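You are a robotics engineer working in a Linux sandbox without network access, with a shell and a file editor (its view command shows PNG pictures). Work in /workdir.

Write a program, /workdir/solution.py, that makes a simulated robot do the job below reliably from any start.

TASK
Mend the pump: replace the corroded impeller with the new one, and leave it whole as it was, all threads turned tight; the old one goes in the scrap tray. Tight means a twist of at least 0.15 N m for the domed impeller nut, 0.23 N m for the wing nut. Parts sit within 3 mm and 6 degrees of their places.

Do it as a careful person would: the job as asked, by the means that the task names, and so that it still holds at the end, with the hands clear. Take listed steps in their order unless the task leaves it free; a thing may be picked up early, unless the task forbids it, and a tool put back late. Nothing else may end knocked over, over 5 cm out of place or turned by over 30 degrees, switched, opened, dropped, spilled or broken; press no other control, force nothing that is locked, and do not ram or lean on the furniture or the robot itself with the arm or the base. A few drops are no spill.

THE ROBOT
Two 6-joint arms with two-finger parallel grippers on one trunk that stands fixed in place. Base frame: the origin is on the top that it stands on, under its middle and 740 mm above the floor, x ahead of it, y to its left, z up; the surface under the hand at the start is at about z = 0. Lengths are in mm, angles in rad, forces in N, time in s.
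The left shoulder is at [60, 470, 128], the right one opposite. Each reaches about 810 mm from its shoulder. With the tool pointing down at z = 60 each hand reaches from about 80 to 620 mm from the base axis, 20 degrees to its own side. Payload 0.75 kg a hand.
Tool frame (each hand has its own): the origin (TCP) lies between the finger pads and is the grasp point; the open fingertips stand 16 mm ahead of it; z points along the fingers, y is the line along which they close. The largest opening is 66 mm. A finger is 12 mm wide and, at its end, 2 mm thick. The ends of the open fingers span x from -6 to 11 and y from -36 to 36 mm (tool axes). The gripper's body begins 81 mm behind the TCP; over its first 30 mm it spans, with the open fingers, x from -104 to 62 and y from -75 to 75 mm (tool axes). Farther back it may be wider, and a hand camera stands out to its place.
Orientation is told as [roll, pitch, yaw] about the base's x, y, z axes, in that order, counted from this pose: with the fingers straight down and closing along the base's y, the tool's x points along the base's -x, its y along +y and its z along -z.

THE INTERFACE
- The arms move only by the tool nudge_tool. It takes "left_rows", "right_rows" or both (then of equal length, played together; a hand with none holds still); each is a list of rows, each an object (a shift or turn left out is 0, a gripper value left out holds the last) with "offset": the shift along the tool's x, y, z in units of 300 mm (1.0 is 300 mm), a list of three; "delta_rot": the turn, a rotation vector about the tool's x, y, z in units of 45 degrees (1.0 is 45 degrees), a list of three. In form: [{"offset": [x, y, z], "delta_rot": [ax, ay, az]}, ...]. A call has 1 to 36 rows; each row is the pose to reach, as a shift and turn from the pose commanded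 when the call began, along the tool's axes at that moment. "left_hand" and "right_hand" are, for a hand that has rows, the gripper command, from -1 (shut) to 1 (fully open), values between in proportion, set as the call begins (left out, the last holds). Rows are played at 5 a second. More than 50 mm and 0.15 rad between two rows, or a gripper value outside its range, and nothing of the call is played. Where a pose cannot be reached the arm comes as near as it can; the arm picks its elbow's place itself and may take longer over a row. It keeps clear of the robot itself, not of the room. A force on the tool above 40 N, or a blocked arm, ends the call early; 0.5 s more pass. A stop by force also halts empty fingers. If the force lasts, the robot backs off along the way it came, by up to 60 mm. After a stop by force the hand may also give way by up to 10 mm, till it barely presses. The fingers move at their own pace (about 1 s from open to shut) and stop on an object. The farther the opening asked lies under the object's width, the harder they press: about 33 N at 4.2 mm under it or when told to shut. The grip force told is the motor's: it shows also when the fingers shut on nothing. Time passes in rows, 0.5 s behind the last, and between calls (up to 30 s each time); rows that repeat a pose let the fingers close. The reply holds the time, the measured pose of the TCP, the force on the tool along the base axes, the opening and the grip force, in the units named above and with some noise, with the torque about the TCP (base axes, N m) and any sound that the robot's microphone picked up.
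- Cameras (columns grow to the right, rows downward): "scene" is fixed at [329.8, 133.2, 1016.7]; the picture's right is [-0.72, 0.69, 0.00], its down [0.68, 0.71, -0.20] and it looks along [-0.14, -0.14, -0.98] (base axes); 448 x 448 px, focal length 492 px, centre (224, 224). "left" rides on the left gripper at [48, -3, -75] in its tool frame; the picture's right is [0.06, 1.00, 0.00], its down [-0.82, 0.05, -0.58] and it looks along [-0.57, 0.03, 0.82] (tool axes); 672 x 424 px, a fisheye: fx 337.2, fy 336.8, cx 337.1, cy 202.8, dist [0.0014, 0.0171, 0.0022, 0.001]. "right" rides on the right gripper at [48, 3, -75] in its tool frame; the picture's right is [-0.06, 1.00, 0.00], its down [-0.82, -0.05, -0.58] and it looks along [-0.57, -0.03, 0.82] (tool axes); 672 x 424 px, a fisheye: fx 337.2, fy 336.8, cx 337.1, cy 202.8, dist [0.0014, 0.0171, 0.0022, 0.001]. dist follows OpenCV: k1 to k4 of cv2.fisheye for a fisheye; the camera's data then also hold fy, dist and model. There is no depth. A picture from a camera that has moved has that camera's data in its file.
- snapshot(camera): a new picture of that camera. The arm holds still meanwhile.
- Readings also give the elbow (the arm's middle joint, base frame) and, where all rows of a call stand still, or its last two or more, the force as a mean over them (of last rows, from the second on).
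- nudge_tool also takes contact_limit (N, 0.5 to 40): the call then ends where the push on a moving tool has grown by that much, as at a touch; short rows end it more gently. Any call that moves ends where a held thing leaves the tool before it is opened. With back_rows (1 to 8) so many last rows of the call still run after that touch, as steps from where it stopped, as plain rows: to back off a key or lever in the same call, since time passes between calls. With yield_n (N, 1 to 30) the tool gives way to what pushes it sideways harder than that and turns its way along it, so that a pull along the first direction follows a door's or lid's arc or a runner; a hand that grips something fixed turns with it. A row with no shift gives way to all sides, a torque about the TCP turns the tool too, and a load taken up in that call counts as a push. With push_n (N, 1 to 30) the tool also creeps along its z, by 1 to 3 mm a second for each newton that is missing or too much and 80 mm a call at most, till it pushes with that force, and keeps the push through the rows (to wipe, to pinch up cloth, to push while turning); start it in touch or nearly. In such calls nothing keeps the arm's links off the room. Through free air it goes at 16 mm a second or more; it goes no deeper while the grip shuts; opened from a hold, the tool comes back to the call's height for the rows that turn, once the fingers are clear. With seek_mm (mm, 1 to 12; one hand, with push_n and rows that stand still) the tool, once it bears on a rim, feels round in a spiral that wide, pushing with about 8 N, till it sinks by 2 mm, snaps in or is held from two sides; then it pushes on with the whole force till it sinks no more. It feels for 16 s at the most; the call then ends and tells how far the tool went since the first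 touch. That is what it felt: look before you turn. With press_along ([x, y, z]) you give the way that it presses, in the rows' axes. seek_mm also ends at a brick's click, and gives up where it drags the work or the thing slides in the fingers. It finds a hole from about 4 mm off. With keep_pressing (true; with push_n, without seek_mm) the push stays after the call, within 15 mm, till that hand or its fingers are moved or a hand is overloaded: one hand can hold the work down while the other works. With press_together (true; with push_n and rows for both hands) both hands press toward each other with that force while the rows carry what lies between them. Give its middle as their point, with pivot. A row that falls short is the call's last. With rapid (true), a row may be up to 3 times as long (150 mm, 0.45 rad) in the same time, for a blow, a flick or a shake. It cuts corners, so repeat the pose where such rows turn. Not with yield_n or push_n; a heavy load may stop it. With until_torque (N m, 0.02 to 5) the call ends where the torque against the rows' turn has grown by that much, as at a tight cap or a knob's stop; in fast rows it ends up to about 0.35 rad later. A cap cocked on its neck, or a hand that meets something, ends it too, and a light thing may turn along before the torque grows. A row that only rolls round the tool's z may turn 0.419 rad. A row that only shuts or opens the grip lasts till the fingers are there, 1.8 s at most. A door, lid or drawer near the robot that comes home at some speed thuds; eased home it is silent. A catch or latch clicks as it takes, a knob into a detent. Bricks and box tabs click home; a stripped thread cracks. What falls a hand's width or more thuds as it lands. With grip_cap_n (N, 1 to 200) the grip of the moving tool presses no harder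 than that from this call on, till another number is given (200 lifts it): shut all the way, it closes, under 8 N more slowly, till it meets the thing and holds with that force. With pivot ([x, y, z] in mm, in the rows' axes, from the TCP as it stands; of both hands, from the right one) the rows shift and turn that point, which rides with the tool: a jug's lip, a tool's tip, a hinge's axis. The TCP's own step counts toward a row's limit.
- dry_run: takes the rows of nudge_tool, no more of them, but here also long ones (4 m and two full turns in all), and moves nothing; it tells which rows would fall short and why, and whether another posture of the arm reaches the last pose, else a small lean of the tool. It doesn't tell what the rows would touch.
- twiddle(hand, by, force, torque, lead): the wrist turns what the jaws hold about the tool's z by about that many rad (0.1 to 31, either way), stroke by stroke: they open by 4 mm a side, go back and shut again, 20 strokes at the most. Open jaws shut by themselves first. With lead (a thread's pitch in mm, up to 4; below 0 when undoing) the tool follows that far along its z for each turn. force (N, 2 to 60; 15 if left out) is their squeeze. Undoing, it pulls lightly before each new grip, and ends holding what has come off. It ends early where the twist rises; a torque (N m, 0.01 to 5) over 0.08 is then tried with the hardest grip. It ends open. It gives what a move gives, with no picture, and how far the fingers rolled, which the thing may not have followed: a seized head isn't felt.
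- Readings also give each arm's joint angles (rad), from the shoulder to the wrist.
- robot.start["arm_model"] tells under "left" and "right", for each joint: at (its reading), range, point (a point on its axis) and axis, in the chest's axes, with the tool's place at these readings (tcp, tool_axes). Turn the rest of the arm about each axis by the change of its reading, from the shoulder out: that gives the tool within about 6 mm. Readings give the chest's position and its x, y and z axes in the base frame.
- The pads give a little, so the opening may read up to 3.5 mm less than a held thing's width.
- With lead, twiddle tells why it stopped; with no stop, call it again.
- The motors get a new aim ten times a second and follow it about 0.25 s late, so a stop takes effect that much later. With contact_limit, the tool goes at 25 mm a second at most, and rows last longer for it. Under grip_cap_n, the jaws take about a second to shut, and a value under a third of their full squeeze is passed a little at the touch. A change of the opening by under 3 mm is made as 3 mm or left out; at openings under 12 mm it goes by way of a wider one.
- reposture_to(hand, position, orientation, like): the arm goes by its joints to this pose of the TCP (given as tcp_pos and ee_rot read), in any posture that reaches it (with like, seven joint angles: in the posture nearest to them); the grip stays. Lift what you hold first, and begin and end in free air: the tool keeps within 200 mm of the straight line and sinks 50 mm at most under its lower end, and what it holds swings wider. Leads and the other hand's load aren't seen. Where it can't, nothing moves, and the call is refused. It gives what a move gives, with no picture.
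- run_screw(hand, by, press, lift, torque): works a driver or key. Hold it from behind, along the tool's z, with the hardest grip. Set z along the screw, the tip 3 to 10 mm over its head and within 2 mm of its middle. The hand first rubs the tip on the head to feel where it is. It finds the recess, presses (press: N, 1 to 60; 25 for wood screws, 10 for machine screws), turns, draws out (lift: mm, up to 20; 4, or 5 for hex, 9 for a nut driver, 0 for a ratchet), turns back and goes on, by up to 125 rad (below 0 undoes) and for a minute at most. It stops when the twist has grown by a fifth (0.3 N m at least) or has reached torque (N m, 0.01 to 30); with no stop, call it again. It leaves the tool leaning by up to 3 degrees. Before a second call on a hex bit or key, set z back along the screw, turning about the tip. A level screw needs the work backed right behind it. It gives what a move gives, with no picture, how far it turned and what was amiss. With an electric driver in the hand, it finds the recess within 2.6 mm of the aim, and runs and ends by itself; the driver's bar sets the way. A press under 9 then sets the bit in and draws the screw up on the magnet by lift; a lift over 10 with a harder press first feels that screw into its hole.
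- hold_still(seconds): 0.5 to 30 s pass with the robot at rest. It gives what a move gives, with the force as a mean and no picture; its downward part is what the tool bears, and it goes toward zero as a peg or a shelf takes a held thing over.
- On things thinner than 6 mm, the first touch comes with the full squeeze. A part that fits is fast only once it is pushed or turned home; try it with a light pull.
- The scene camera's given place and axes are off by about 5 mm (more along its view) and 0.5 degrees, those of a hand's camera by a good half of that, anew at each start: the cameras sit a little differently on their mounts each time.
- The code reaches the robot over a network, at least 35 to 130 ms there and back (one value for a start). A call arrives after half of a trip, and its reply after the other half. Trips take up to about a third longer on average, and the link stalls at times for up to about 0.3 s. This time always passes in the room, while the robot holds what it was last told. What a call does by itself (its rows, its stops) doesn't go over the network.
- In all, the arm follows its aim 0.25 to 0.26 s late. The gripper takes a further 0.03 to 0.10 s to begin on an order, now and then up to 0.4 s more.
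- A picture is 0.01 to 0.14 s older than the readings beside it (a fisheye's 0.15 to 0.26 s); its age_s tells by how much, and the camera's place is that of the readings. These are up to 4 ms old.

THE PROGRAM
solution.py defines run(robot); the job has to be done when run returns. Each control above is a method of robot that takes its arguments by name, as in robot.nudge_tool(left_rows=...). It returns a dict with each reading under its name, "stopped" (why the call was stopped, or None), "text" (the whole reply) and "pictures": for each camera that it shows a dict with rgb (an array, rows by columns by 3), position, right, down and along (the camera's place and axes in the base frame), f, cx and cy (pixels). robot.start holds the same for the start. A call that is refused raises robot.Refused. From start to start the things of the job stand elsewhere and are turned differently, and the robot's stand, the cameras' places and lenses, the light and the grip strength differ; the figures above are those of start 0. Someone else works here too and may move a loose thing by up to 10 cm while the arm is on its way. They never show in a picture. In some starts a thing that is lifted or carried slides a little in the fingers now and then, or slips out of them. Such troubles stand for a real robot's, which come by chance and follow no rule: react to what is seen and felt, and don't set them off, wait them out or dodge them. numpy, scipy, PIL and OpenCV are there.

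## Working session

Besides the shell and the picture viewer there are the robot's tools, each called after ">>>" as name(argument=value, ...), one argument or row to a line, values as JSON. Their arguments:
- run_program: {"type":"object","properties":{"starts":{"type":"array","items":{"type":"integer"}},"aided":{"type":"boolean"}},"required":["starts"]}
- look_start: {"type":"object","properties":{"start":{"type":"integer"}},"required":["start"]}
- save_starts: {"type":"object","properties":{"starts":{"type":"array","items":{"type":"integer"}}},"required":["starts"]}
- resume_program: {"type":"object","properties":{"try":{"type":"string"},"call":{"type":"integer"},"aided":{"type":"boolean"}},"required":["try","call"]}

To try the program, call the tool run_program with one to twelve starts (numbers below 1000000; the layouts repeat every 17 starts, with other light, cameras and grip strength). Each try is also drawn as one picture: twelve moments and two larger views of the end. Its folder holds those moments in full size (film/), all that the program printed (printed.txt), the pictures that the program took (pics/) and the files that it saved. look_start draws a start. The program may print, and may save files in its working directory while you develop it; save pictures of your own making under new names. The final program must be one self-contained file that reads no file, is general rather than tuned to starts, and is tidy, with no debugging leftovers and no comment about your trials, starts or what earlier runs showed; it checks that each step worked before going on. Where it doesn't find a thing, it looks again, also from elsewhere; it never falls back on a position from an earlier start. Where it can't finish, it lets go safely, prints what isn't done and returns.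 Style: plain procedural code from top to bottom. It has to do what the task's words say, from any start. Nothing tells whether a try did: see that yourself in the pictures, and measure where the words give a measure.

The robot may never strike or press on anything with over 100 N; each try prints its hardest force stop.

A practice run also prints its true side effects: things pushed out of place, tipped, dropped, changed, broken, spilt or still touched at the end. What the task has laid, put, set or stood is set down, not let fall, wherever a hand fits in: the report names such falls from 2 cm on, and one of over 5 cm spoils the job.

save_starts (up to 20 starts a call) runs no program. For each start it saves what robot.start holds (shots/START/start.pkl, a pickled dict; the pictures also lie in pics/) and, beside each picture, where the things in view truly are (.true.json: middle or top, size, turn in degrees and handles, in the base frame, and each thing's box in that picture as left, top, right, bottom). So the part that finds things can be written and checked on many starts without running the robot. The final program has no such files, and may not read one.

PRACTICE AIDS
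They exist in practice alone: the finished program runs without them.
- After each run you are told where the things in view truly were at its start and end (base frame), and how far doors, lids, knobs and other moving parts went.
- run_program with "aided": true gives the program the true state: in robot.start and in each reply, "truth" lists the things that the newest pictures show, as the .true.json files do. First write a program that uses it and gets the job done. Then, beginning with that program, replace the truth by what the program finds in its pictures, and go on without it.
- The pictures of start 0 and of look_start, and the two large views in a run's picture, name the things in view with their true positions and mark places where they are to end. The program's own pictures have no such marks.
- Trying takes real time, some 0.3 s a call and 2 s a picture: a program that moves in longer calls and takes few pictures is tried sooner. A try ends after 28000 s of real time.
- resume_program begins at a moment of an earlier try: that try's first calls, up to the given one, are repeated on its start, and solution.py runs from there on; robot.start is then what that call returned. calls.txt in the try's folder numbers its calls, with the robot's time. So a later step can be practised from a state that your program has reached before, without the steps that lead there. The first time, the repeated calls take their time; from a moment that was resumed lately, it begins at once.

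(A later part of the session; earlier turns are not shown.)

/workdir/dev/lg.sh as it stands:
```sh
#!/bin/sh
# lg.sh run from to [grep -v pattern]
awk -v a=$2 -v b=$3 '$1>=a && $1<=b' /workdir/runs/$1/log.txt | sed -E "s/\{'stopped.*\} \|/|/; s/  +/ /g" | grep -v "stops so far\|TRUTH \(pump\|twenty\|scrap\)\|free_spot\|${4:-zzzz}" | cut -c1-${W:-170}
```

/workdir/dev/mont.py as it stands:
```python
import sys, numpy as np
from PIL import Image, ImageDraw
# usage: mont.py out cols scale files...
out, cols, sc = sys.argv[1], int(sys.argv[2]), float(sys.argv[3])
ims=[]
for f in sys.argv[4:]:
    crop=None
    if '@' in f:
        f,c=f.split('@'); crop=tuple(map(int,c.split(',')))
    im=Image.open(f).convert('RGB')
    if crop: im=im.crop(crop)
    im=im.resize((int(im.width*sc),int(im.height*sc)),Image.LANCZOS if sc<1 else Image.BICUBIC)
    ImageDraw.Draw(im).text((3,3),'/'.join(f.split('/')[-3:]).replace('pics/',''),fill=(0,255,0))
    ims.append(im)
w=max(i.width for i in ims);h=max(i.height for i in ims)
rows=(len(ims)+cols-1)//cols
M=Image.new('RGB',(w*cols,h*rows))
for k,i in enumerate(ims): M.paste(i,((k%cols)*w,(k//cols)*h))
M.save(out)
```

```bash
cd /workdir/dev; grep "TRUTH wing\|TRUTH domed" ../runs/098_start374/log.txt | tail -4; W=220 ./lg.sh 098_start380 345 385 "fit \|keyed" | head -70; echo; grep -B7 -A3 "TRUTH pump leaflet" ../runs/098_start381/log.txt | sed -E 's/  +/ /g' | grep -v "fit \|TRUTH [^p]" | cut -c1-200; python mont.py /tmp/m.png 1 0.8 ../runs/098_start374/film.png
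```

```text
 652 1208.1          TRUTH wing nut (140.0, -128.0, 138.0, -69.0, 0)
 653 1209.1          TRUTH wing nut (140.0, -128.0, 138.0, -74.0, 0)
 654 1210.0          TRUTH wing nut (140.0, -128.0, 138.0, -79.0, 0)
 657 1214.2        TRUTH wing nut (140.0, -12.0, 138.0, -65.0, 0)
 345 679.4 - back_on_pump pic345 new impeller => True 
 346 683.5 - travel left [310. 399.5 320. ] yaw -0.0 lean 0.0 => None | l [309. 399.6 319.7] yaw -0.0 lean 1.2 q6 0.35 F [-1.0, 0.1, -0.5] T [-0.02, -0.01, 0.01] w 42.2 g 0.0
 347 684.5 - travel right [ 310. -399.5 320. ] yaw -0.0 lean 0.0 => None | r [ 308.9 -399.2 320.2] yaw 0.1 lean 0.4 q6 0.28 F [2.6, -0.5, 1.9] T [-0.02, 0.01, 0.0] w 42.2 g 0.0
 348 684.5 ======== step 7 screw_on domed nut cpu 57
 348 684.5 - plan domed nut left None => [ns, 0.83] 
 348 684.5 > take domed nut left ns
 349 689.3 - travel left [211.6 247.7 69.8] yaw -60.4 lean 0.0 35 => None | l [210.2 244.2 71.7] yaw -61.5 lean 0.6 q6 0.00 F [0.4, 1.3, 0.4] T [0.03, 0.01, 0.03] w 35.1 g 0.1
 350 689.3 - see_loose pic350 domed nut => True 
 351 691.8 - travel left [212.6 248.8 35.4] yaw -60.4 lean 0.0 35 => None | l [213. 249.6 35.3] yaw -60.5 lean 0.1 q6 -0.01 F [0.4, -0.2, 1.2] T [0.03, -0.01, 0.05] w 35.1 g 0.1
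 352 691.8 - see_loose pic352 domed nut => True 
 356 697.0 - trim left [212.3 248.7 19.9] yaw -60.4 lean 0.0 1.00 => None | miss [-0. -0.3 -0.2 0.4 0.2 -0.5]
 357 698.6 - shut_on left 18.60 2.50 => None l [211.9 248.9 20.4] yaw -60.1 lean 0.4 q6 0.00 F [-0.1, 0.0, 0.4] T [0.0, -0.05, 0.05] w 18.9 g 33.1
 359 698.6 TRUTH domed impeller nut (205.0, 252.0, 54.0, -111.0, 0)
 359 700.7 - target_now domed nut None => [165. 68.8 127. ] yaw -120.7 lean 0.0 
 359 700.7 - sweep domed nut => 3.67 
 359 700.7 > line_up domed nut <lambda> 142.00
 360 700.7 TRUTH domed impeller nut (159.0, 73.0, 164.0, -21.0, 0)
 360 707.1 - travel left [165.5 69.1 174.2] yaw 30.0 lean 0.0 => None | l [164.9 72.5 175.6] yaw 30.0 lean 0.5 q6 1.92 F [-1.1, -0.1, 0.5] T [-0.02, 0.02, 0.0] w 18.9 g 32.8
 362 707.1 TRUTH domed impeller nut (159.0, 71.0, 153.0, -21.0, 1)
 362 708.7 - travel left [165.5 69. 165.4] yaw 30.0 lean 0.0 => None | l [164.6 69.8 164.8] yaw 30.2 lean 0.1 q6 1.92 F [0.3, -0.5, 0.8] T [0.0, -0.02, 0.04] w 18.9 g 33.6
 364 708.7 TRUTH domed impeller nut (160.0, 70.0, 149.0, -21.0, 1)
 365 710.3 TRUTH domed impeller nut (161.0, 70.0, 149.0, -21.0, 0)
 366 711.3 TRUTH domed impeller nut (161.0, 70.0, 149.0, -21.0, 1)
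 366 712.3 - trim left [165.4 69. 162.5] yaw 30.0 lean 0.0 2.50 [ 0.6 0. 20.5] => None | miss [-0.5 0.1 2.5 -0.2 -0.3 -0.2]
 366 712.3 < line_up => None [ 0.1 0.5 12.5] yaw 60.6 lean 1.5
 367 712.3 TRUTH domed impeller nut (161.0, 68.0, 146.0, -21.0, 1)
 368 715.5 - press left 5 => None | l [166.3 67.3 157.2] yaw 30.3 lean 0.3 q6 1.92 F [-2.6, 3.8, 7.9] T [0.12, 0.05, 0.01] w 18.9 g 33.2
 369 715.5 TRUTH domed impeller nut (160.0, 70.0, 144.0, -21.0, 0)
 369 715.5 !! stopped in row 2 (left hand): the force on the tool passed its limit at 40 N (the readings are from after the stop); the commanded pose is now the measured one ['stopped in row 2 (left hand): the force on t
 369 716.4 PRINT Mishap: stopped in row 2 (left hand): the force on the tool passed its limit at 40 N (the readings are from after the stop); the commanded pose is now the measured one.
 369 716.4 > back_off
 370 716.4 TRUTH domed impeller nut (160.0, 70.0, 167.0, -21.0, 1)
 370 718.5 - target_now domed nut None => [164.9 68.7 127. ] yaw -30.7 lean 0.0 
 370 718.5 - sweep domed nut => 3.40 
 370 718.5 > line_up domed nut <lambda> 142.00
 371 718.5 TRUTH domed impeller nut (161.0, 71.0, 161.0, -35.0, 0)
 371 721.3 - travel left [165.5 68.8 174.5] yaw 15.0 lean 0.0 => None | l [166.2 69.5 172.7] yaw 15.4 lean 0.4 q6 1.67 F [0.1, -0.3, -0.2] T [-0.08, 0.03, 0.05] w 18.9 g 32.8
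 373 721.3 TRUTH domed impeller nut (159.0, 70.0, 155.0, -35.0, 0)
 373 722.9 - travel left [165.2 68.8 165.5] yaw 15.0 lean 0.0 => None | l [164.1 68.7 165.9] yaw 15.0 lean 0.2 q6 1.66 F [0.0, -1.1, 1.0] T [0.05, 0.0, 0.02] w 18.9 g 32.9
 375 722.9 TRUTH domed impeller nut (161.0, 69.0, 152.0, -36.0, 1)
 376 724.5 TRUTH domed impeller nut (159.0, 70.0, 151.0, -35.0, 0)
 377 725.5 TRUTH domed impeller nut (160.0, 69.0, 150.0, -36.0, 1)
 377 726.5 - trim left [165. 68.8 162.5] yaw 15.0 lean 0.0 2.50 [ 0.2 -0.1 20.5] => None | miss [0.3 0.6 0.9 0.3 0.1 0.2]
 377 726.5 < line_up => None [ 0.6 -0.3 14.1] yaw 45.1 lean 0.8
 378 726.5 TRUTH domed impeller nut (160.0, 70.0, 145.0, -35.0, 1)
 379 728.2 TRUTH domed impeller nut (160.0, 70.0, 144.0, -36.0, 0)
 379 729.8 - press left 5 => None | l [165. 69.1 155.1] yaw 14.9 lean 0.3 q6 1.66 F [0.7, 2.8, 10.8] T [0.17, 0.13, 0.07] w 18.9 g 33.0
 380 729.8 TRUTH domed impeller nut (160.0, 70.0, 143.0, 144.0, 0)
 383 736.7 - comes_away left => False | l [164.8 68.9 154.2] yaw -164.8 lean 0.6 q6 -1.48 F [-0.2, -0.7, -2.1] T [0.16, 0.09, 0.0] w 18.9 g 33.2
 383 736.7 > run_down domed nut 3.40 0.40 0.12
 385 741.5 - shut_on left 18.60 => None l [164.6 68.9 154.5] yaw 14.6 lean 0.6 q6 1.65 F [1.0, -1.6, 1.0] T [0.16, 0.0, 0.04] w 18.9 g 32.7

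 0 0.0 TRUTH pump leaflet (394.0, 83.0, 133.0, -84.0, 0)
 0 0.0 ======== step 0 survey cpu 1
 1 3.2 - travel left [310. 399.5 320. ] yaw -0.0 lean 0.0 => None | l [310.6 398.9 318.4] yaw -0.2 lean 0.7 q6 0.27 F [1.5, 0.4, 0.6] T [0.01, -0.03, 0.01] w 66.0 g 0.0
--
 277 576.9 - trim right [171.1 61.6 135.6] yaw -75.3 lean 20.6 1.00 => None | miss [-0.2 0.3 0.8 -0.3 -0.5 0.3]
 278 578.5 - shut_on right 22.30 2.50 => None r [170.5 61. 134.4] yaw -75.5 lean 21.0 q6 2.60 F [0.1, -1.3, 0.8] T [-0.02, -0.04, 0.0] w 22.3 g 31.6
 280 581.9 - target_now corroded impeller [ 322. -264.3 4. ] => [ 322. -264.3 4. ] yaw -0.0 lean 0.0 
 281 581.9 TRUTH pump leaflet (395.0, 83.0, 133.0, -84.0, 0)
 281 588.0 - travel right [ 266.7 -171.6 71.7] yaw 13.9 lean 20.9 => None | r [ 266. -170.9 74.4] yaw 13.6 lean 20.6 q6 0.60 F [-1.5, -0.1, 3.9] T [0.25, -0.89, -0.11] w 22.3 g 32.0
 282 588.0 TRUTH pump leaflet (400.0, 82.0, 133.0, -83.0, 0)
 282 590.1 > hover corroded impeller [ 322. -264.3 4. ] yaw -0.0 lean 0.0 38
 283 591.0 - travel right [ 329.5 -262.5 68.7] yaw 13.9 lean 20.9 => None | r [ 329.2 -263.2 68.5] yaw 13.5 lean 21.2 q6 0.38 F [1.2, 1.0, -1.2] T [0.04, 0.03, 0.05] w 22.3 g 31.9
```

View /tmp/m.png

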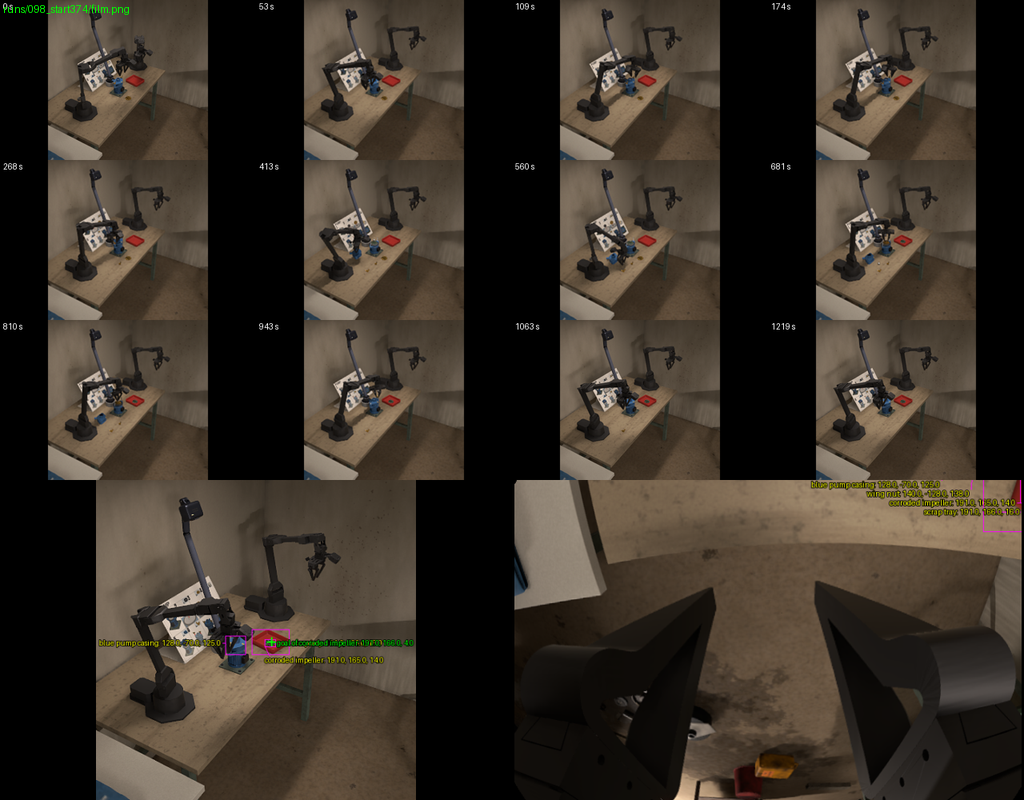

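```bash
cd /workdir/dev; wc -l core.py main.py; cat main.py | sed -n 1,700p
```

```text
  687 core.py
 1306 main.py
 1993 total
TRAY = shape([loop(corners(-75, 75, -65, 65), z, 18) for z in (0, 32)] + [loop(corners(-72, 72, -62, 62), z, 18) for z in (4, 32)],
             [prism(corners(*c), 0, 32) for c in ((-75, 75, -65, -62), (-75, 75, 62, 65), (-75, -72, -65, 65), (72, 75, -65, 65))]
             + [prism(corners(-75, 75, -65, 65), -3, 4)], middle=(0, 0, 16))
OPEN_PUMP = MOTOR.solids + FLANGE.solids + SHAFT.solids + moved_solids(frame([0, 0, 107]), IMPELLER.solids)
MARK = np.array([(x, y, 29.8) for x in (-1, 0, 1) for y in (-40, -37, -34)])
PITCH = 1.25
THREAD = 12 * PI
STUD_TOP = 138.0
PAD = 13.5


def bulk(*posts):
    """Points on the flanks and tops of upright posts (x, y, radius, height), to keep clear of."""
    rings = []
    for x, y, r, top in posts:
        rings += [((x, y), r, z) for z in np.linspace(0, top, int(top / 15) + 2)] + [((x, y), s, top) for s in np.arange(r, 0, -12)]
    return np.vstack([arc(c, r, z, int(r / 1.6) + 4)[:, :3] for c, r, z in rings])


def grid(x0, x1, y0, y1, step=10):
    x, y = np.mgrid[x0:x1:step, y0:y1:step]
    return np.dstack([x, y, 0 * x]).astype(float)


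MOTOR_BULK = np.vstack([bulk((0, 0, 46, 97), (0, -48, 21, 73), *[(*c, 7, 12) for c in BOLTS]), lozenge(96)[::3, :3], lozenge(85)[::3, :3],
                        grid(-66, 67, -61, 62, 11).reshape(-1, 3) + [0, 0, 6]]
                       + [line((x, 0, 96), (x, 0, STUD_TOP + 3), 8)[:, :3] for x in (-STUD - 4, 0, STUD + 4)])


def grasp(pinch, ahead=0.0, yaw=0.0, tilt=0.0, deep=0.0):
    """The tool's pose in the frame of a part that it pinches so high above its foot, so far ahead along the tool's x and so much deeper than its pads."""
    return frame([0, 0, pinch], rot([0, 0, yaw]) @ DOWN @ rot([0, tilt, 0])) @ frame([-ahead, 0, deep - PAD])


def holds(pinch, ahead, width, yaws, tilts, cost=0.0, deep=0.0):
    return [SimpleNamespace(T=grasp(pinch, ahead, yaw, tilt, deep), width=width, leeway=2.5, cost=cost + abs(tilt)) for yaw in yaws for tilt in tilts]


def list_things():
    """What is known of each thing: `rests` are the ways it can lie, `tips` the leans from which it rocks upright,
    `period` is the turn after which it looks alike and `faint` the least score of a good fit."""
    def thing(name, seat=None, mounted=True, rests=(frame(),), tips=(0.2,), faint=0.45, **kind):
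        return SimpleNamespace(name=name, seat=seat, mounted=mounted, rests=rests, tips=tips, faint=faint,
                               T=None, hand=None, held=None, lost=False, tried=[], left=0.0, turn=0.0, **kind)
    any_way, along, across, rolls = np.arange(24) * PI / 12, (0, PI), (-PI / 2, PI / 2), (0, -0.2, 0.2, -0.38, 0.38)
    slight, steep, all_round = (0, -0.2, 0.2, -0.36, 0.36), (-0.5, 0.5, -0.65, 0.65, -0.76, 0.76, -0.89), np.arange(-21, 21) * 0.15
    wing = dict(shape=WING_NUT, colour='brass', area=330, bulk=bulk((0, 0, 17, 22)), room=42, period=PI, threaded=True, pinch=5.5, width=15.7, opening=42,
                holds=holds(5.5, 0, 15.7, along, [0]) + holds(7, 3, 15.7, along, all_round, 3)
                + holds(16, 3, 33, np.add.outer(across, rolls).ravel(), all_round, 5, 2.6) + holds(15, 3, 33, across, all_round, 7, -1),
                rests=[frame(R=rot([a, 0, 0]) @ rot([0, 0, b])) for a, b in [(0, 0)] + [(PI / 2, b) for b in rolls] + [(2.1, 0), (PI, 0)]], tips=(0.15, 0.3, 0.45))
    impeller = dict(shape=IMPELLER, area=2200, bulk=bulk((0, 0, 28, 10), (0, 0, 11, 20)), room=48, period=PI / 3, threaded=False, pinch=17.0, opening=42,
                    holds=holds(17, 3, 22.3, any_way, slight + steep) + holds(5, 3, 55, any_way[::2], PI + np.array(slight + steep), 3),
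                    rests=[frame(), frame(R=DOWN)])
    S.wings = [thing('wing nut', (x, 0, 127), **wing) for x, _ in STUDS]
    S.casing = thing('casing', (0, 0, 96), shape=CASING, colour='blue', area=8000, room=82, period=PI, threaded=False,
                     bulk=bulk((0, 0, 44, 29), (0, 0, 18, 57), (0, 55, 12, 25), *[(*c, 12, 31) for c in STUDS]), pinch=37.5, opening=55,
                     holds=holds(37.5, 2.5, 35.3, across, slight[:3]) + holds(37.5, 2.5, 35.3, along, slight[:3], 0.5) + holds(44, 3, 35.3, any_way[::2], slight + steep, 3))
    S.dome = thing('domed nut', (0, 0, 127), shape=DOMED_NUT, colour='steel', area=380, bulk=bulk((0, 0, 10, 19)), room=42, period=0.1,
                   threaded=True, pinch=6.3, width=18.6, opening=35, faint=0.38, tips=(0.15, 0.3, 0.45),
                   holds=holds(6.3, 0, 18.6, any_way, [0]) + holds(7.5, 3, 18.6, any_way[::2], all_round, 3, 1.0),
                   rests=[frame(R=rot([a, 0, 0])) for a in (0, PI / 2, PI)])
    S.old = thing('corroded impeller', (0, 0, 107), colour='green', faint=0.33, **impeller)
    S.new = thing('new impeller', (0, 0, 107), False, colour='brass', faint=0.4, tips=(0.3, 0.7, 1.0, 1.15, 1.27), **impeller)
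    S.tray = thing('scrap tray', None, False, shape=TRAY, colour='red', area=17000, room=110, period=PI,
                   bulk=np.vstack([TRAY.edges[:, :3], bulk((0, 0, 50, 4))]))
    S.things = [*S.wings, S.casing, S.dome, S.old, S.new, S.tray]
    S.clutter, S.wood, S.scenes, S.main = np.zeros((0, 3)), {}, [], None


def load(hand):
    return next((part for part in S.things if part.hand == hand), None)


def seat(part, above=0.0):
    return pump_pose() @ frame(np.add(part.seat, [0, 0, above]))


def off_axis(p):
    return norm(p[:2] - pump_pose()[:2, 3])


def where(part):
    """A thing's pose: in a hand, on the pump (a nut has `left` radians to go to its seat) or where it was last seen."""
    if part.hand:
        return tool(part.hand) @ part.held
    return swung(seat(part, np.clip(part.left, 0, THREAD) * PITCH / (2 * PI)), part.turn) if part.mounted else part.T


def pump_shape():
    """The pump as it now stands."""
    pieces = [(MOTOR, frame())]
    if S.casing.mounted:
        pieces += [(CASING, frame(S.casing.seat))] + [(WING_HUB, inv(pump_pose()) @ where(nut)) for nut in S.wings if nut.mounted]
    else:
        pieces += [(FLANGE, frame())] + [(SHAFT, frame())] * (not S.old.mounted and not S.new.mounted)
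    return joined(*pieces)


# ---------------------------------------------------------------- seeing

def look_up(pic, image, P):
    """The image's values where the picture shows the points P, and which of them it shows."""
    C = apply(inv(pic.pose), P)
    uv = project(pic, C)
    shown = in_picture(pic, uv) & (C[:, 2] > 0) & ~hidden(C, np.zeros(3), pic.blocks)
    u, v = np.where(shown[:, None], uv, 0).round().astype(int).T
    return image[v, u], shown


def tints(pic):
    """Red over green, green over blue, and brightness, as logarithms."""
    if pic.tints is None:
        red, green, blue = cv2.split(np.log(cv2.GaussianBlur(pic.rgb.astype(np.float32), (0, 0), 1.2) + 6))
        pic.tints = np.dstack([red - green, green - blue, green])
    return pic.tints


def learn_wood(pics):
    """The bench's tint in each camera, from which all colours are counted."""
    for camera in {pic.hand for pic in pics}:
        samples = [look_up(pic, tints(pic), grid(40, 280, -380, 380).reshape(-1, 3)) for pic in pics if pic.hand == camera]
        S.wood[camera] = np.median(np.vstack([values[shown] for values, shown in samples]), 0)


def coloured(pic, colour):
    red, yellow, light = cv2.split(tints(pic) - S.wood[pic.hand])
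    masks = {'blue': red + yellow < -0.6, 'red': (red > 0.1) & (red - yellow > 0.3), 'brass': (yellow > 0.22) & (red < 0.35) | (pic.rgb[..., 0] > 250),
             'green': (red < -0.16) & (yellow > -0.2), 'grey': (red + yellow < -0.14) & (red + yellow > -0.6)}
    masks['steel'] = masks['grey'] & (light > -0.55)
    return (masks[colour] if colour in masks else ~np.any([*masks.values(), light < -1.4], 0)).astype(np.uint8)


def blobs(pic, mask, area, z):
    """Where the mask's patches of about this area lie, if they are at the height z."""
    v, u = np.mgrid[0:mask.shape[0]:4, 0:mask.shape[1]:4]
    ground = apply(inv(pic.pose), on_level(pic, np.c_[u.ravel(), v.ravel()] + 1.5, 0))
    mask = mask * cv2.resize(np.uint8(~hidden(ground, np.zeros(3), pic.blocks).reshape(u.shape)), mask.shape[::-1], interpolation=cv2.INTER_NEAREST)
    _, _, stats, middles = cv2.connectedComponentsWithStats(cv2.morphologyEx(mask, cv2.MORPH_CLOSE, np.ones((3, 3))))
    P = on_level(pic, middles, z)
    size = stats[:, 4] * (norm(P - pic.pose[:3, 3], axis=1) / pic.f[0]) ** 2 / area
    return P[(size > 0.3) & (size < 2.2) & (stats[:, 4] > 40) & (np.abs(P[:, 0] - 150) < 400) & (np.abs(P[:, 1]) < 560)]


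def fit_near(pic, thing, poses, reach, spread, tries=4):
    """The best fit of a shape near any of these poses, with its own pose in the base frame."""
    fit = search(pic, [inv(pic.pose) @ T for T in poses], thing, reach, spread, tries)
    fit.pose = pic.pose @ fit.T
    return fit


def middle(thing):
    return apply(where(thing), thing.shape.middle)


def settled(T, thing):
    """The pose T, tipped about the thing's middle into the way that it lies on a flat top, unless it leans on something."""
    if thing is S.dome and abs(T[2, 2]) < 0.98:
        T = T @ upright([0, 0, 0], np.arctan2(-T[2, 0], T[2, 1]))
    ups = [a * rest[2, :3] for rest in thing.rests for a in ([1, 1, 1], [-1, -1, 1])]
    tip = np.cross(max(ups, key=lambda up: up @ T[2, :3]), T[2, :3])
    return T @ twist(np.r_[0, 0, 0, tip], thing.shape.middle) if norm(tip) < 0.12 or in_the_open(thing, T) else T


def in_the_open(thing, T):
    """Whether a thing at T has nothing near it to lean on."""
    return not S.main or cKDTree(obstacles(thing)[:, :2]).query(apply(T, thing.bulk)[:, :2])[0].min() > 8


def lying_at(thing, p, step):
    """All ways in which a thing can lie with its middle at the point p."""
    poses = [swung(rest, a) for rest in thing.rests for a in np.arange(0, thing.period if abs(rest[2, 2]) > 0.9 else 2 * PI, step)]
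    return [frame(p - apply(T, thing.shape.middle)) @ T for T in poses]


def propped(thing):
    """The ways in which an impeller that is over the pump can lean on the shaft with its back."""
    if thing.shape is not IMPELLER or off_axis(middle(thing)) > 45:
        return []
    return [pump_pose() @ upright([0, 0, 0], a) @ frame([22, 0, 127.5], rot([0, 0.97, 0])) @ upright(-thing.shape.middle, b)
            for b in np.arange(0, thing.period, 0.21) for a in np.arange(36) * PI / 18]


def see_pump(pic, hints=()):
    """Fit the pump in a hand's picture and learn from it how that arm and the pump stand to each other."""
    own, blocks = 14 * HANDS.index(pic.hand), pic.blocks
    S.P[own:own + 8, own:own + 8] += 6e-4 ** 2 * np.eye(8)
    thing, slack = pump_shape(), np.array([0.5, 0.5, 0.4, 0.003, 0.003, 0.003])
    expect = lambda x: inv(camera_pose(pic, x)) @ pump_pose(x)
    T, H = foresee(expect, thing.middle)
    spread = H @ S.P @ H.T + np.diag(np.square(2 * slack))
    doubt = np.sqrt(np.diag(spread))
    reach = int(np.clip(3 * doubt[:3].max() * pic.f[0] / norm(apply(T, thing.middle)), 12, 70))
    draws = S.dice.multivariate_normal(np.zeros(6), spread, int(np.clip(2000 * doubt[3:].max() - 20, 0, 90)))
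    fit = search(pic, [T, *hints] + [T @ twist(x, thing.middle) for x in draws], thing, reach, spread, 2 + len(draws) // 10)
    miss = untwist(inv(T) @ fit.T, thing.middle)
    if fit.score < 0.45 + 0.001 * len(draws) or fit.count < 60 or miss @ np.linalg.solve(spread, miss) > 40:
        return False
    learn(expect, fit, thing.middle, slack)
    place_camera(pic)
    pic.blocks = blocks
    return True


def marked_side(pics, T):
    """The casing's pose T or its half turn, whichever has the yellow mark in the right place."""
    yellow = []
    poses = T, T @ upright([0, 0, 0], PI)
    for pose in poses:
        samples = [look_up(pic, tints(pic)[..., 1], apply(pose, MARK)) for pic in pics]
        yellow.append(max([values[shown].mean() for values, shown in samples if shown.any()], default=-0.1))
    return poses[np.argmax(yellow)]


def keyed_side(pic, T):
    """Of the six poses in which the impeller's vanes look alike, the one that puts the keyway where the picture has it."""
    poses = [T @ upright([0, 0, 0], k * PI / 3) for k in range(6 if lean(T) < 0.7 else 1)]
    scores = [refine(pic, inv(pic.pose) @ pose, KEYWAY, [0.2] * 3 + [0.005] * 3, (1, 1)).score for pose in poses]
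    return poses[np.argmax(scores)] if max(scores) > scores[0] + 0.1 else T


def fit_pump_at(pic, p):
    """The best fit of the pump near the point p, with the camera's own place and tilt still in doubt."""
    thing, spread = pump_shape(), [15, 15, 15, 0.1, 0.1, 0.1]
    fit = fit_near(pic, thing, [upright([*p[:2], 0], a) for a in np.arange(0, PI, 0.2)], 30, spread)
    for size in (1, 0.6, 0.4):
        draws = S.dice.normal(0, size, (40, 6)) * [0, 0, 18, 0.07, 0.07, 0.05]
        poses = [fit.pose @ upright([0, 0, 0], k * PI) @ twist(x, thing.middle) for k, x in enumerate(draws)]
        fit = max(fit, fit_near(pic, thing, poses, 16, spread, 5), key=lambda f: f.merit)
    return fit


def find_pump(pics):
    """Find the pump in the hands' pictures; whether both hands have seen it."""
    fits = sorted(((fit_pump_at(pic, p), pic) for pic in pics for p in blobs(pic, coloured(pic, 'blue'), 10000, 105)), key=lambda f: -f[0].merit)
    if not fits or fits[0][0].score < 0.48:
        return False
    S.x[28:31] = *apply(fits[0][0].pose, [0, 0, 110])[:2], heading(fits[0][0].pose)
    seen = [pic for fit, pic in fits if see_pump(pic, [fit.T @ upright([0, 0, 0], PI * round((heading(fit.pose) - S.x[30]) / PI))])]
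    for pic in pics:
        place_camera(pic)
    S.x[30] = heading(marked_side(seen, seat(S.casing)))
    return {pic.hand for pic in seen} == set(HANDS)


def shows(pic, colour, P):
    """The share of the points P that have this colour, of those that the picture shows; and those that have not."""
    has, shown = look_up(pic, coloured(pic, colour), P)
    return (has[shown].sum() + 1) / (shown.sum() + 1), P[shown & (has == 0)]


def contrast(pic, thing, T):
    """How much more of the thing's colour the picture has inside its outline at T than in a ring round it."""
    centre = apply(T, thing.shape.middle)
    spokes = apply(T, thing.shape.edges[::3, :3]) - centre
    ring = arc(O, 1.25 * norm(spokes, axis=1).max(), 0, 30)[:, :3] @ np.linalg.svd([centre - pic.pose[:3, 3]])[2][::-1]
    return shows(pic, thing.colour, centre + 0.7 * spokes)[0] - shows(pic, thing.colour, centre + ring)[0]


def without_others(pic, thing):
    """The picture with the known parts blocked out that might be taken for this thing."""
    view = SimpleNamespace(**vars(pic))
    for other in (*S.wings, S.dome, S.old, S.new):
        alike = other.colour == thing.colour or not other.mounted
        if alike and other is not thing and not other.lost and not other.hand and where(other) is not None:
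            fit = fit_near(pic, other.shape, [where(other)], 15, [4, 4, 3, 0.02, 0.02, 0.1], 1)
            T, margin = (fit.T, 1.0) if fit.score > other.faint and fit.count > 90 else (inv(pic.pose) @ where(other), 4.0)
< truncated lines 271-409 >
...hing.hand and not thing.lost and (pump or not thing.mounted)]
    return np.vstack([S.robot_bulk, S.clutter, *placed] + ([apply(pump_pose(), MOTOR_BULK)] if pump else []))


def hand_boxes(opening, between):
    """The hand as boxes (x, y either way and z, each from and to); the fingers leave a gap of `between`."""
    side, inner = opening / 2, max(between / 2, 0)
    return np.array([[-4.5, 10.3, inner, side + 6, 8, 16.3], [-8.5, 12.5, inner, side + 10.5, -3, 8], [-17, 18, inner, side + 20, -28, -3],
                     [-24, 21, 0, side + 31, -78, -28], [-30, 32, 0, 76, -100, -78],
                     [-118, -30, 0, 28, -140, -88], [32, 64, 0, 10, -100, -70], [-35, 35, 0, 35, -230, -100]])


def distances(T, opening, points, between=0.0):
    """How far the nearer points are from the hand at the pose T."""
    x0, x1, y0, y1, z0, z1 = hand_boxes(opening, between).T[..., None]
    x, y, z = apply(inv(T), points[norm(points[:, :2] - T[:2, 3], axis=1) < 220]).T
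    return np.sqrt((x - np.clip(x, x0, x1)) ** 2 + (abs(y) - np.clip(abs(y), y0, y1)) ** 2 + (z - np.clip(z, z0, z1)) ** 2).min(0)


def clearance(T, opening, points, between=0.0):
    """The room round the hand at the pose T, with the bench counted in, which the fingertips may all but touch."""
    x0, x1, _, y1, _, z1 = np.vstack([hand_boxes(opening, 0)[3:], [-1.3, 8.5, 0, opening / 2, 0, 16.3]]).T
    lowest = T[2, 3] + np.minimum(x0 * T[2, 0], x1 * T[2, 0]) - y1 * abs(T[2, 1]) + z1 * T[2, 2]
    return min(distances(T, opening, points, between).min(initial=30), lowest[:-1].min(), 30 * (lowest[-1] > 0.5))


def tall_clutter():
    """The cells of clutter that may belong to something tall."""
    tall = S.clutter[S.clutter[:, 2] > 90, :2]
    return S.clutter[cKDTree(tall).query(S.clutter[:, :2])[0] < 60] if len(tall) else S.clutter[:0]


def level(part=None):
    """The height at which the TCP passes over the pump with this part."""
    return (168 if S.casing.mounted else 160) + PAD + (part.pinch if part else 5)


def upward_wrist(T):
    """Whether the fingers point down, more or less, and close about level."""
    return T[2, 2] < -0.37 and abs(T[2, 1]) < 0.4


def unease(hand, T, opening, points, walls):
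    """How badly a pose suits a hand that comes down and in along its fingers; infinite where it cannot be taken."""
    x, y, _ = wrist(hand, T)
    past_the_mast = x < 45 and y * shoulder(hand)[1] < 0
    if past_the_mast or not upward_wrist(T):
        return np.inf
    out = backed(T, 50)
    high = at_height(out, max(level(), out[2, 3])) if T[2, 2] < -0.9 else raised(out, 35)
    reach, bend = np.array([posture(hand, pose) for pose in (T, high)]).T
    wound = abs(wrap(heading(T) - bearing(hand, T[:3, 3])))
    if reach.max() > 0.975 or wound > 2.75 or bend.max() > 2.12 or bend.min() < 0.3:
        return np.inf
    room = min(clearance(pose, opening, points, opening - 26) for pose in (T, backed(T, 12), backed(T, 25), out, raised(out, 45)))
    crowding = np.count_nonzero(distances(T, opening, walls * [1, 1, 0] + [0, 0, T[2, 3] + 95]) < 15)
    strain = 20 * max(reach.max() - 0.88, 0) + 3 * max(0.7 - bend.min(), 0) + 0.1 * wound + 4 * (1 + T[2, 2]) + 5 * abs(T[2, 1])
    return np.inf if room < 2 else 0.003 * (30 - room) ** 2 + 12 / room + 0.05 * crowding + strain


def home(hand):
    return downward(shoulder(hand) * [1, 0.85, 0] + [250, 0, 320])


def within_reach(hand, T):
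    start = home(hand)
    q = solve_arm(hand, start, S.arms[hand].at)
    return q is not None and route(hand, T, 60, start, q) is not None


def clear_way(hand, path, points):
    """Whether the hand and its load keep clear of the points along a path."""
    part, tree = load(hand), cKDTree(points)
    poses = [true_pose(hand, q, S.x)[0] for q in path]
    return all(clearance(T, 66, points) > 5 and (not part or tree.query(apply(T @ part.held, part.bulk))[0].min() > 10) for T in poses)


def round_pump(part, inner, outer):
    """Stops for a load between a pose over the pump and one beside it, going round on the side away from the trunk.
    A part that could roll crosses the pump's edge along the bench, the casing between the studs."""
    pump = pump_pose() @ upright([0, 0, 0], PI * (inv(pump_pose())[1, 3] > 0))
    p, q = ((inv(pump) @ T @ part.held)[:2, 3] for T in (inner, outer))
    first, last = np.copysign(0.7 if part is S.casing else 1.5, p[0] + 0.1 * q[0]), np.arctan2(*q)
    angles = np.linspace(first, last, int(np.ceil(abs(last - first) / 0.8 - 0.06)), endpoint=False)
    return [frame(pump[:3, :2] @ ((85 + 0.7 * part.room) * np.array([np.sin(a), np.cos(a)]) - p)) @ inner for a in angles]


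def ways(hand, start, goal):
    """Ways up, across and down to the goal, each as the stops before it; the lower and safer ones come first."""
    part = load(hand)
    top = level(part)
    lifted = lambda T, z: at_height(T, max(T[2, 3], z))
    inner, outer = sorted((start, goal), key=lambda T: off_axis(T[:3, 3]))
    if part and off_axis(inner[:3, 3]) < 75 < off_axis(outer[:3, 3]):
        for z in (max(top - 90, outer[2, 3]), top):
            stops = [lifted(inner, top)] + [at_height(T, z if k else top) for k, T in enumerate(round_pump(part, inner, outer))] + [lifted(outer, z)]
            yield stops if inner is start else stops[::-1]
    low = [(z, 0) for z in (top - 112, top - 70) if max(start[2, 3], goal[2, 3]) < z + 25]
    for z, outward in low + [(top, 0), (top, 40), (top + 35, 0), (top + 35, 80), (top + 35, 150), (top + 70, 0)]:
        up, over = lifted(start, z), lifted(goal, z)
        yield [up] + [frame((up[:3, 3] + over[:3, 3]) / 2 + [outward, 0, 0], up[:3, :3])] * bool(outward) + [over]


def way_to(hand, goal):
    """A path to the goal that keeps clear of everything; None if there is none."""
    start = tool(hand)
    miss = gap(start, goal)
    if (norm(miss[:2]) < 20 or norm(miss[:3]) < 45) and norm(miss[3:]) < 0.2:
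        path = route(hand, goal, 15)
        return path and path + path[-1:] * (len(path) > 1)
    points = obstacles() if S.main else S.robot_bulk
    for stops in ways(hand, start, goal):
        path, at = [S.arms[hand].q], start
        for stop in stops + [goal]:
            leg = route(hand, stop, 35, at, path[-1])
            if leg is None or stop is not stops[0] and stop is not goal and not clear_way(hand, leg[:-1], points):
                break
            path, at = path + (leg + leg[-1:]) * bool(norm(gap(at, stop)) > 1e-6), stop
        else:
            return path[1:]
    return None


def travel(hand, goal, opening=None):
    """Go to the goal by a clear way; the other hand makes way first."""
    other = HANDS[1 - HANDS.index(hand)]
    if S.main and norm(tool(other)[:3, 3] - home(other)[:3, 3]) > 40 and norm(goal[:3, 3] - home(hand)[:3, 3]) > 1:
        travel(other, home(other))
    path = way_to(hand, goal)
    if not path:
        raise Mishap(f'the {hand} hand finds no clear way to {goal[:3, 3].round()}')
    play(hand, path + path[-1:], opening=None if load(hand) else opening)


def free_spot(part, hands):
    """A piece of bare bench near the pump and away from the edges, in reach of these hands, with room for the part and the gripper.
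    The best places are kept for the casing and the domed nut while these have still to come off."""
    points = obstacles(part)
    for first in (S.casing, S.dome) if S.old.mounted else ():
        if first is part:
            break
        if first.mounted:
            points = np.vstack([points, bulk((*free_spot(first, [S.main])[:2], first.room - 20, 30))])
    ground = ConvexHull(np.vstack([S.robot_bulk[S.robot_bulk[:, 2] < 1], apply(pump_pose(), MOTOR_BULK), apply(S.tray.T, S.tray.bulk)])[:, :2])
    cells = grid(-100, 450, -450, 451).reshape(-1, 3)
    overhang = (cells[:, :2] @ ground.equations[:, :2].T + ground.equations[:, 2]).max(1) + 0.6 * part.room
    spare = cKDTree(points[:, :2]).query(cells[:, :2])[0] - part.room
    head_room = cKDTree(np.vstack([points[points[:, 2] > 80], tall_clutter()])[:, :2]).query(cells[:, :2])[0]
    reach = np.array([norm(cells[:, :2] - shoulder(hand)[:2], axis=1) for hand in hands])
    cost = (norm(cells - pump_pose()[:3, 3], axis=1) / 100 + np.maximum(20 - spare, 0) / 20 + np.maximum(130 - head_room, 0) / 15
            + np.maximum(reach.max(0) - 450, 0) / 30 + np.maximum(220 - reach.min(0), 0) / 30
            + np.maximum(overhang, 0) / 60 + np.maximum(60 - cells[:, 0], 0) / 30)
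    cost[(spare < 0) | (head_room < 88) | (reach.max(0) > 600) | (overhang > 100)] = np.inf
    if not np.isfinite(cost).any():
        raise Failed(f'there is no room to set the {part.name} down')
    return cells[cost.argmin()]


# ---------------------------------------------------------------- looking for things

def look_round(hand, p, z, back=0.0):
    """Pictures four ways round from above the point p, as far as the hand can get there."""
    yaws = bearing(hand, np.array(p)) + np.array([-0.75, -0.25, 0.25, 0.75]) * PI
    if wrap(heading(tool(hand)) - bearing(hand, tool(hand)[:3, 3])) > 0:
        yaws = yaws[::-1]
    for yaw in yaws:
        T = downward([*p[:2], z], yaw) @ frame([back, 0, 0])
        if way_to(hand, T):
            travel(hand, T, 66)
            yield look(hand)


def overview():
    """A picture of the whole bench, with the hands out of the way."""
    for hand in HANDS:
        travel(hand, home(hand))
    pic = snapshot('scene')
    pic.pose = S.scenes[0].pose if S.scenes else pic.pose
    return pic


def newcomers(part):
    """Where the scene camera shows something of the part's size, off its seat, that was there neither at first nor before this step."""
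    pic = overview()
    changes = [pic.tones - earlier.tones for earlier in S.scenes]
    new = np.uint8(np.min([norm(change - np.median(change, (0, 1)), axis=2) for change in changes], 0) > 25)
    own = apply(inv(pic.pose) @ seat(part), part.shape.middle)
    cv2.circle(new, project(pic, own)[0].astype(int).tolist(), int((part.room - 25) * pic.f[0] / own[2]), 0, -1)
    low, high = (blobs(pic, new, 1.3 * part.area, top + part.shape.middle[2]) for top in (0, 110))
    low = low[~hidden(low, pic.pose[:3, 3], moved_solids(pump_pose(), OPEN_PUMP))]
    return [*low, *[p for p in high if off_axis(p) < 70]]


def views(p):
    """Pictures of the bench round the point p from ever more places."""
    hands = sorted(HANDS, key=lambda hand: norm(shoulder(hand)[:2] - p[:2]))
    yield from look_round(hands[0], p, 225, 30)
    for hand in hands:
        yield from look_round(hand, shoulder(hand) * [1, 0.5, 0] + [90, 0, 0], 320)
    yield overview()


def inspect(part):
    """Look at a part from close by, to see exactly how it lies."""
    points, walls, p = obstacles(part), tall_clutter(), middle(part)
    screen = moved_solids(pump_pose(), pump_shape().solids) if off_axis(p) > 12 else []
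    options = []
    for away, tilt in ((58, 0), (58, 0.5), (58, -0.5), (110, 0), (110, 0.5), (110, -0.5), (170, 0)):
        for hand in HANDS:
            for yaw in np.arange(12) * PI / 6:
                T = backed(downward(p, yaw) @ frame(R=rot([0, tilt, 0])), away)
                cost = unease(hand, T, part.opening, points, walls) + posture(hand, T)[0] + away / 25 + S.dice.random()
                cost += abs(tilt) + 0.3 * abs(wrap(yaw - heading(tool(hand))))
                if np.isfinite(cost):
                    options.append((cost + 20 * hidden(apply(part.T, part.bulk), (T @ S.arms[hand].mount)[:3, 3], screen).mean(), hand, T))
    for _, hand, T in sorted(options, key=lambda option: option[0])[:12]:
        if within_reach(hand, T) and way_to(hand, T):
            travel(hand, T, part.opening)
            return see_loose(look(hand), part, wide=True)
    return False


def back_on_pump(pic, part):
    """Whether a part that was let go has come to rest on its stud or shaft."""
    heights = (0, 7.7) if part.threaded else (0,)
    turns = np.arange(0, part.period, 0.15) if part.threaded else (0,)
    fit = fit_near(pic, part.shape, [swung(seat(part, z), a) for z in heights for a in turns], 8, [1, 1, 3, 0.02, 0.02, 0.1])
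    off = apply(inv(seat(part)) @ fit.pose, [0, 0, 0])
    if fit.score < part.faint + 0.03 or norm(off[:2]) > 2.5 or off[2] > heights[-1] + 6:
        return False
    part.mounted, part.left = True, max(off[2], 0) * 2 * PI / PITCH * part.threaded
    part.turn = (heading(fit.pose) - heading(seat(part))) * part.threaded
    return True


def seen_seated(part, hand):
    """Look whether a part that the hand has let go sits on its seat, and again from higher up if in doubt."""
    if back_on_pump(look(hand), part):
        return True
    move(hand, raised(tool(hand), 20), 10)
    pic = look(hand)
    see_pump(pic)
    return back_on_pump(pic, part)


def track_down(thing, p):
    """Look for a thing from the point p on: where the scene has changed, else by its looks."""
    near_seat = thing.seat is not None and norm(seat(thing)[:2, 3] - p[:2]) < 15
    for place in sorted(newcomers(thing) if thing.seat else [], key=lambda place: norm(place - p))[:4]:
        if not ruled_out(thing, place):
            thing.T = frame(place - thing.shape.middle)
            thing.tried.append(place)
            if inspect(thing):
                return True
    for count, pic in enumerate(views(p)):
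        if pic.hand and near_seat and see_pump(pic) and back_on_pump(pic, thing):
            return True
        if find(thing, [pic], p, 200 if count < 4 else np.inf):
            thing.tried.append(middle(thing))
            if thing is S.tray or inspect(thing):
                return True
    thing.tried = []
    return False


def hunt(thing):
    """Find a thing that is not where it was thought to be."""
    thing.lost = True
    p = pump_pose()[:3, 3] if thing.T is None else middle(thing)
    if not track_down(thing, p) and not track_down(thing, p):
        raise Failed(f'the {thing.name} is nowhere to be seen')
    thing.lost = False


def survey():
    """Calibrate the cameras, find the pump, the tray and the new impeller, and map the bench."""
    S.robot_bulk = robot_bulk()
    pics = [overview()]
    for place in ([90, 0, 0], [190, 0, 0]):
        for hand in HANDS:
            for pic in look_round(hand, shoulder(hand) * [1, 0.5, 0] + place, 320):
                S.calibrated[hand] = S.calibrated[hand] or calibrate_mount(pic)
                place_camera(pic)
                pics.append(pic)
            travel(hand, home(hand))
        learn_wood(pics)
        if all(S.calibrated.values()) and find_pump(pics[1:]):
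            break
    else:
        raise Failed('the pump was not found')
    S.main = min(HANDS, key=lambda hand: norm(shoulder(hand) - pump_pose()[:3, 3]))
    fit = fit_near(pics[0], pump_shape(), [pump_pose()], 26, [12, 12, 8, 0.005, 0.005, 0.01])
    if fit.score > 0.5:
        pics[0].pose = pump_pose() @ inv(fit.T)
    S.scenes = pics[:1]
    for thing in (S.tray, S.new):
```

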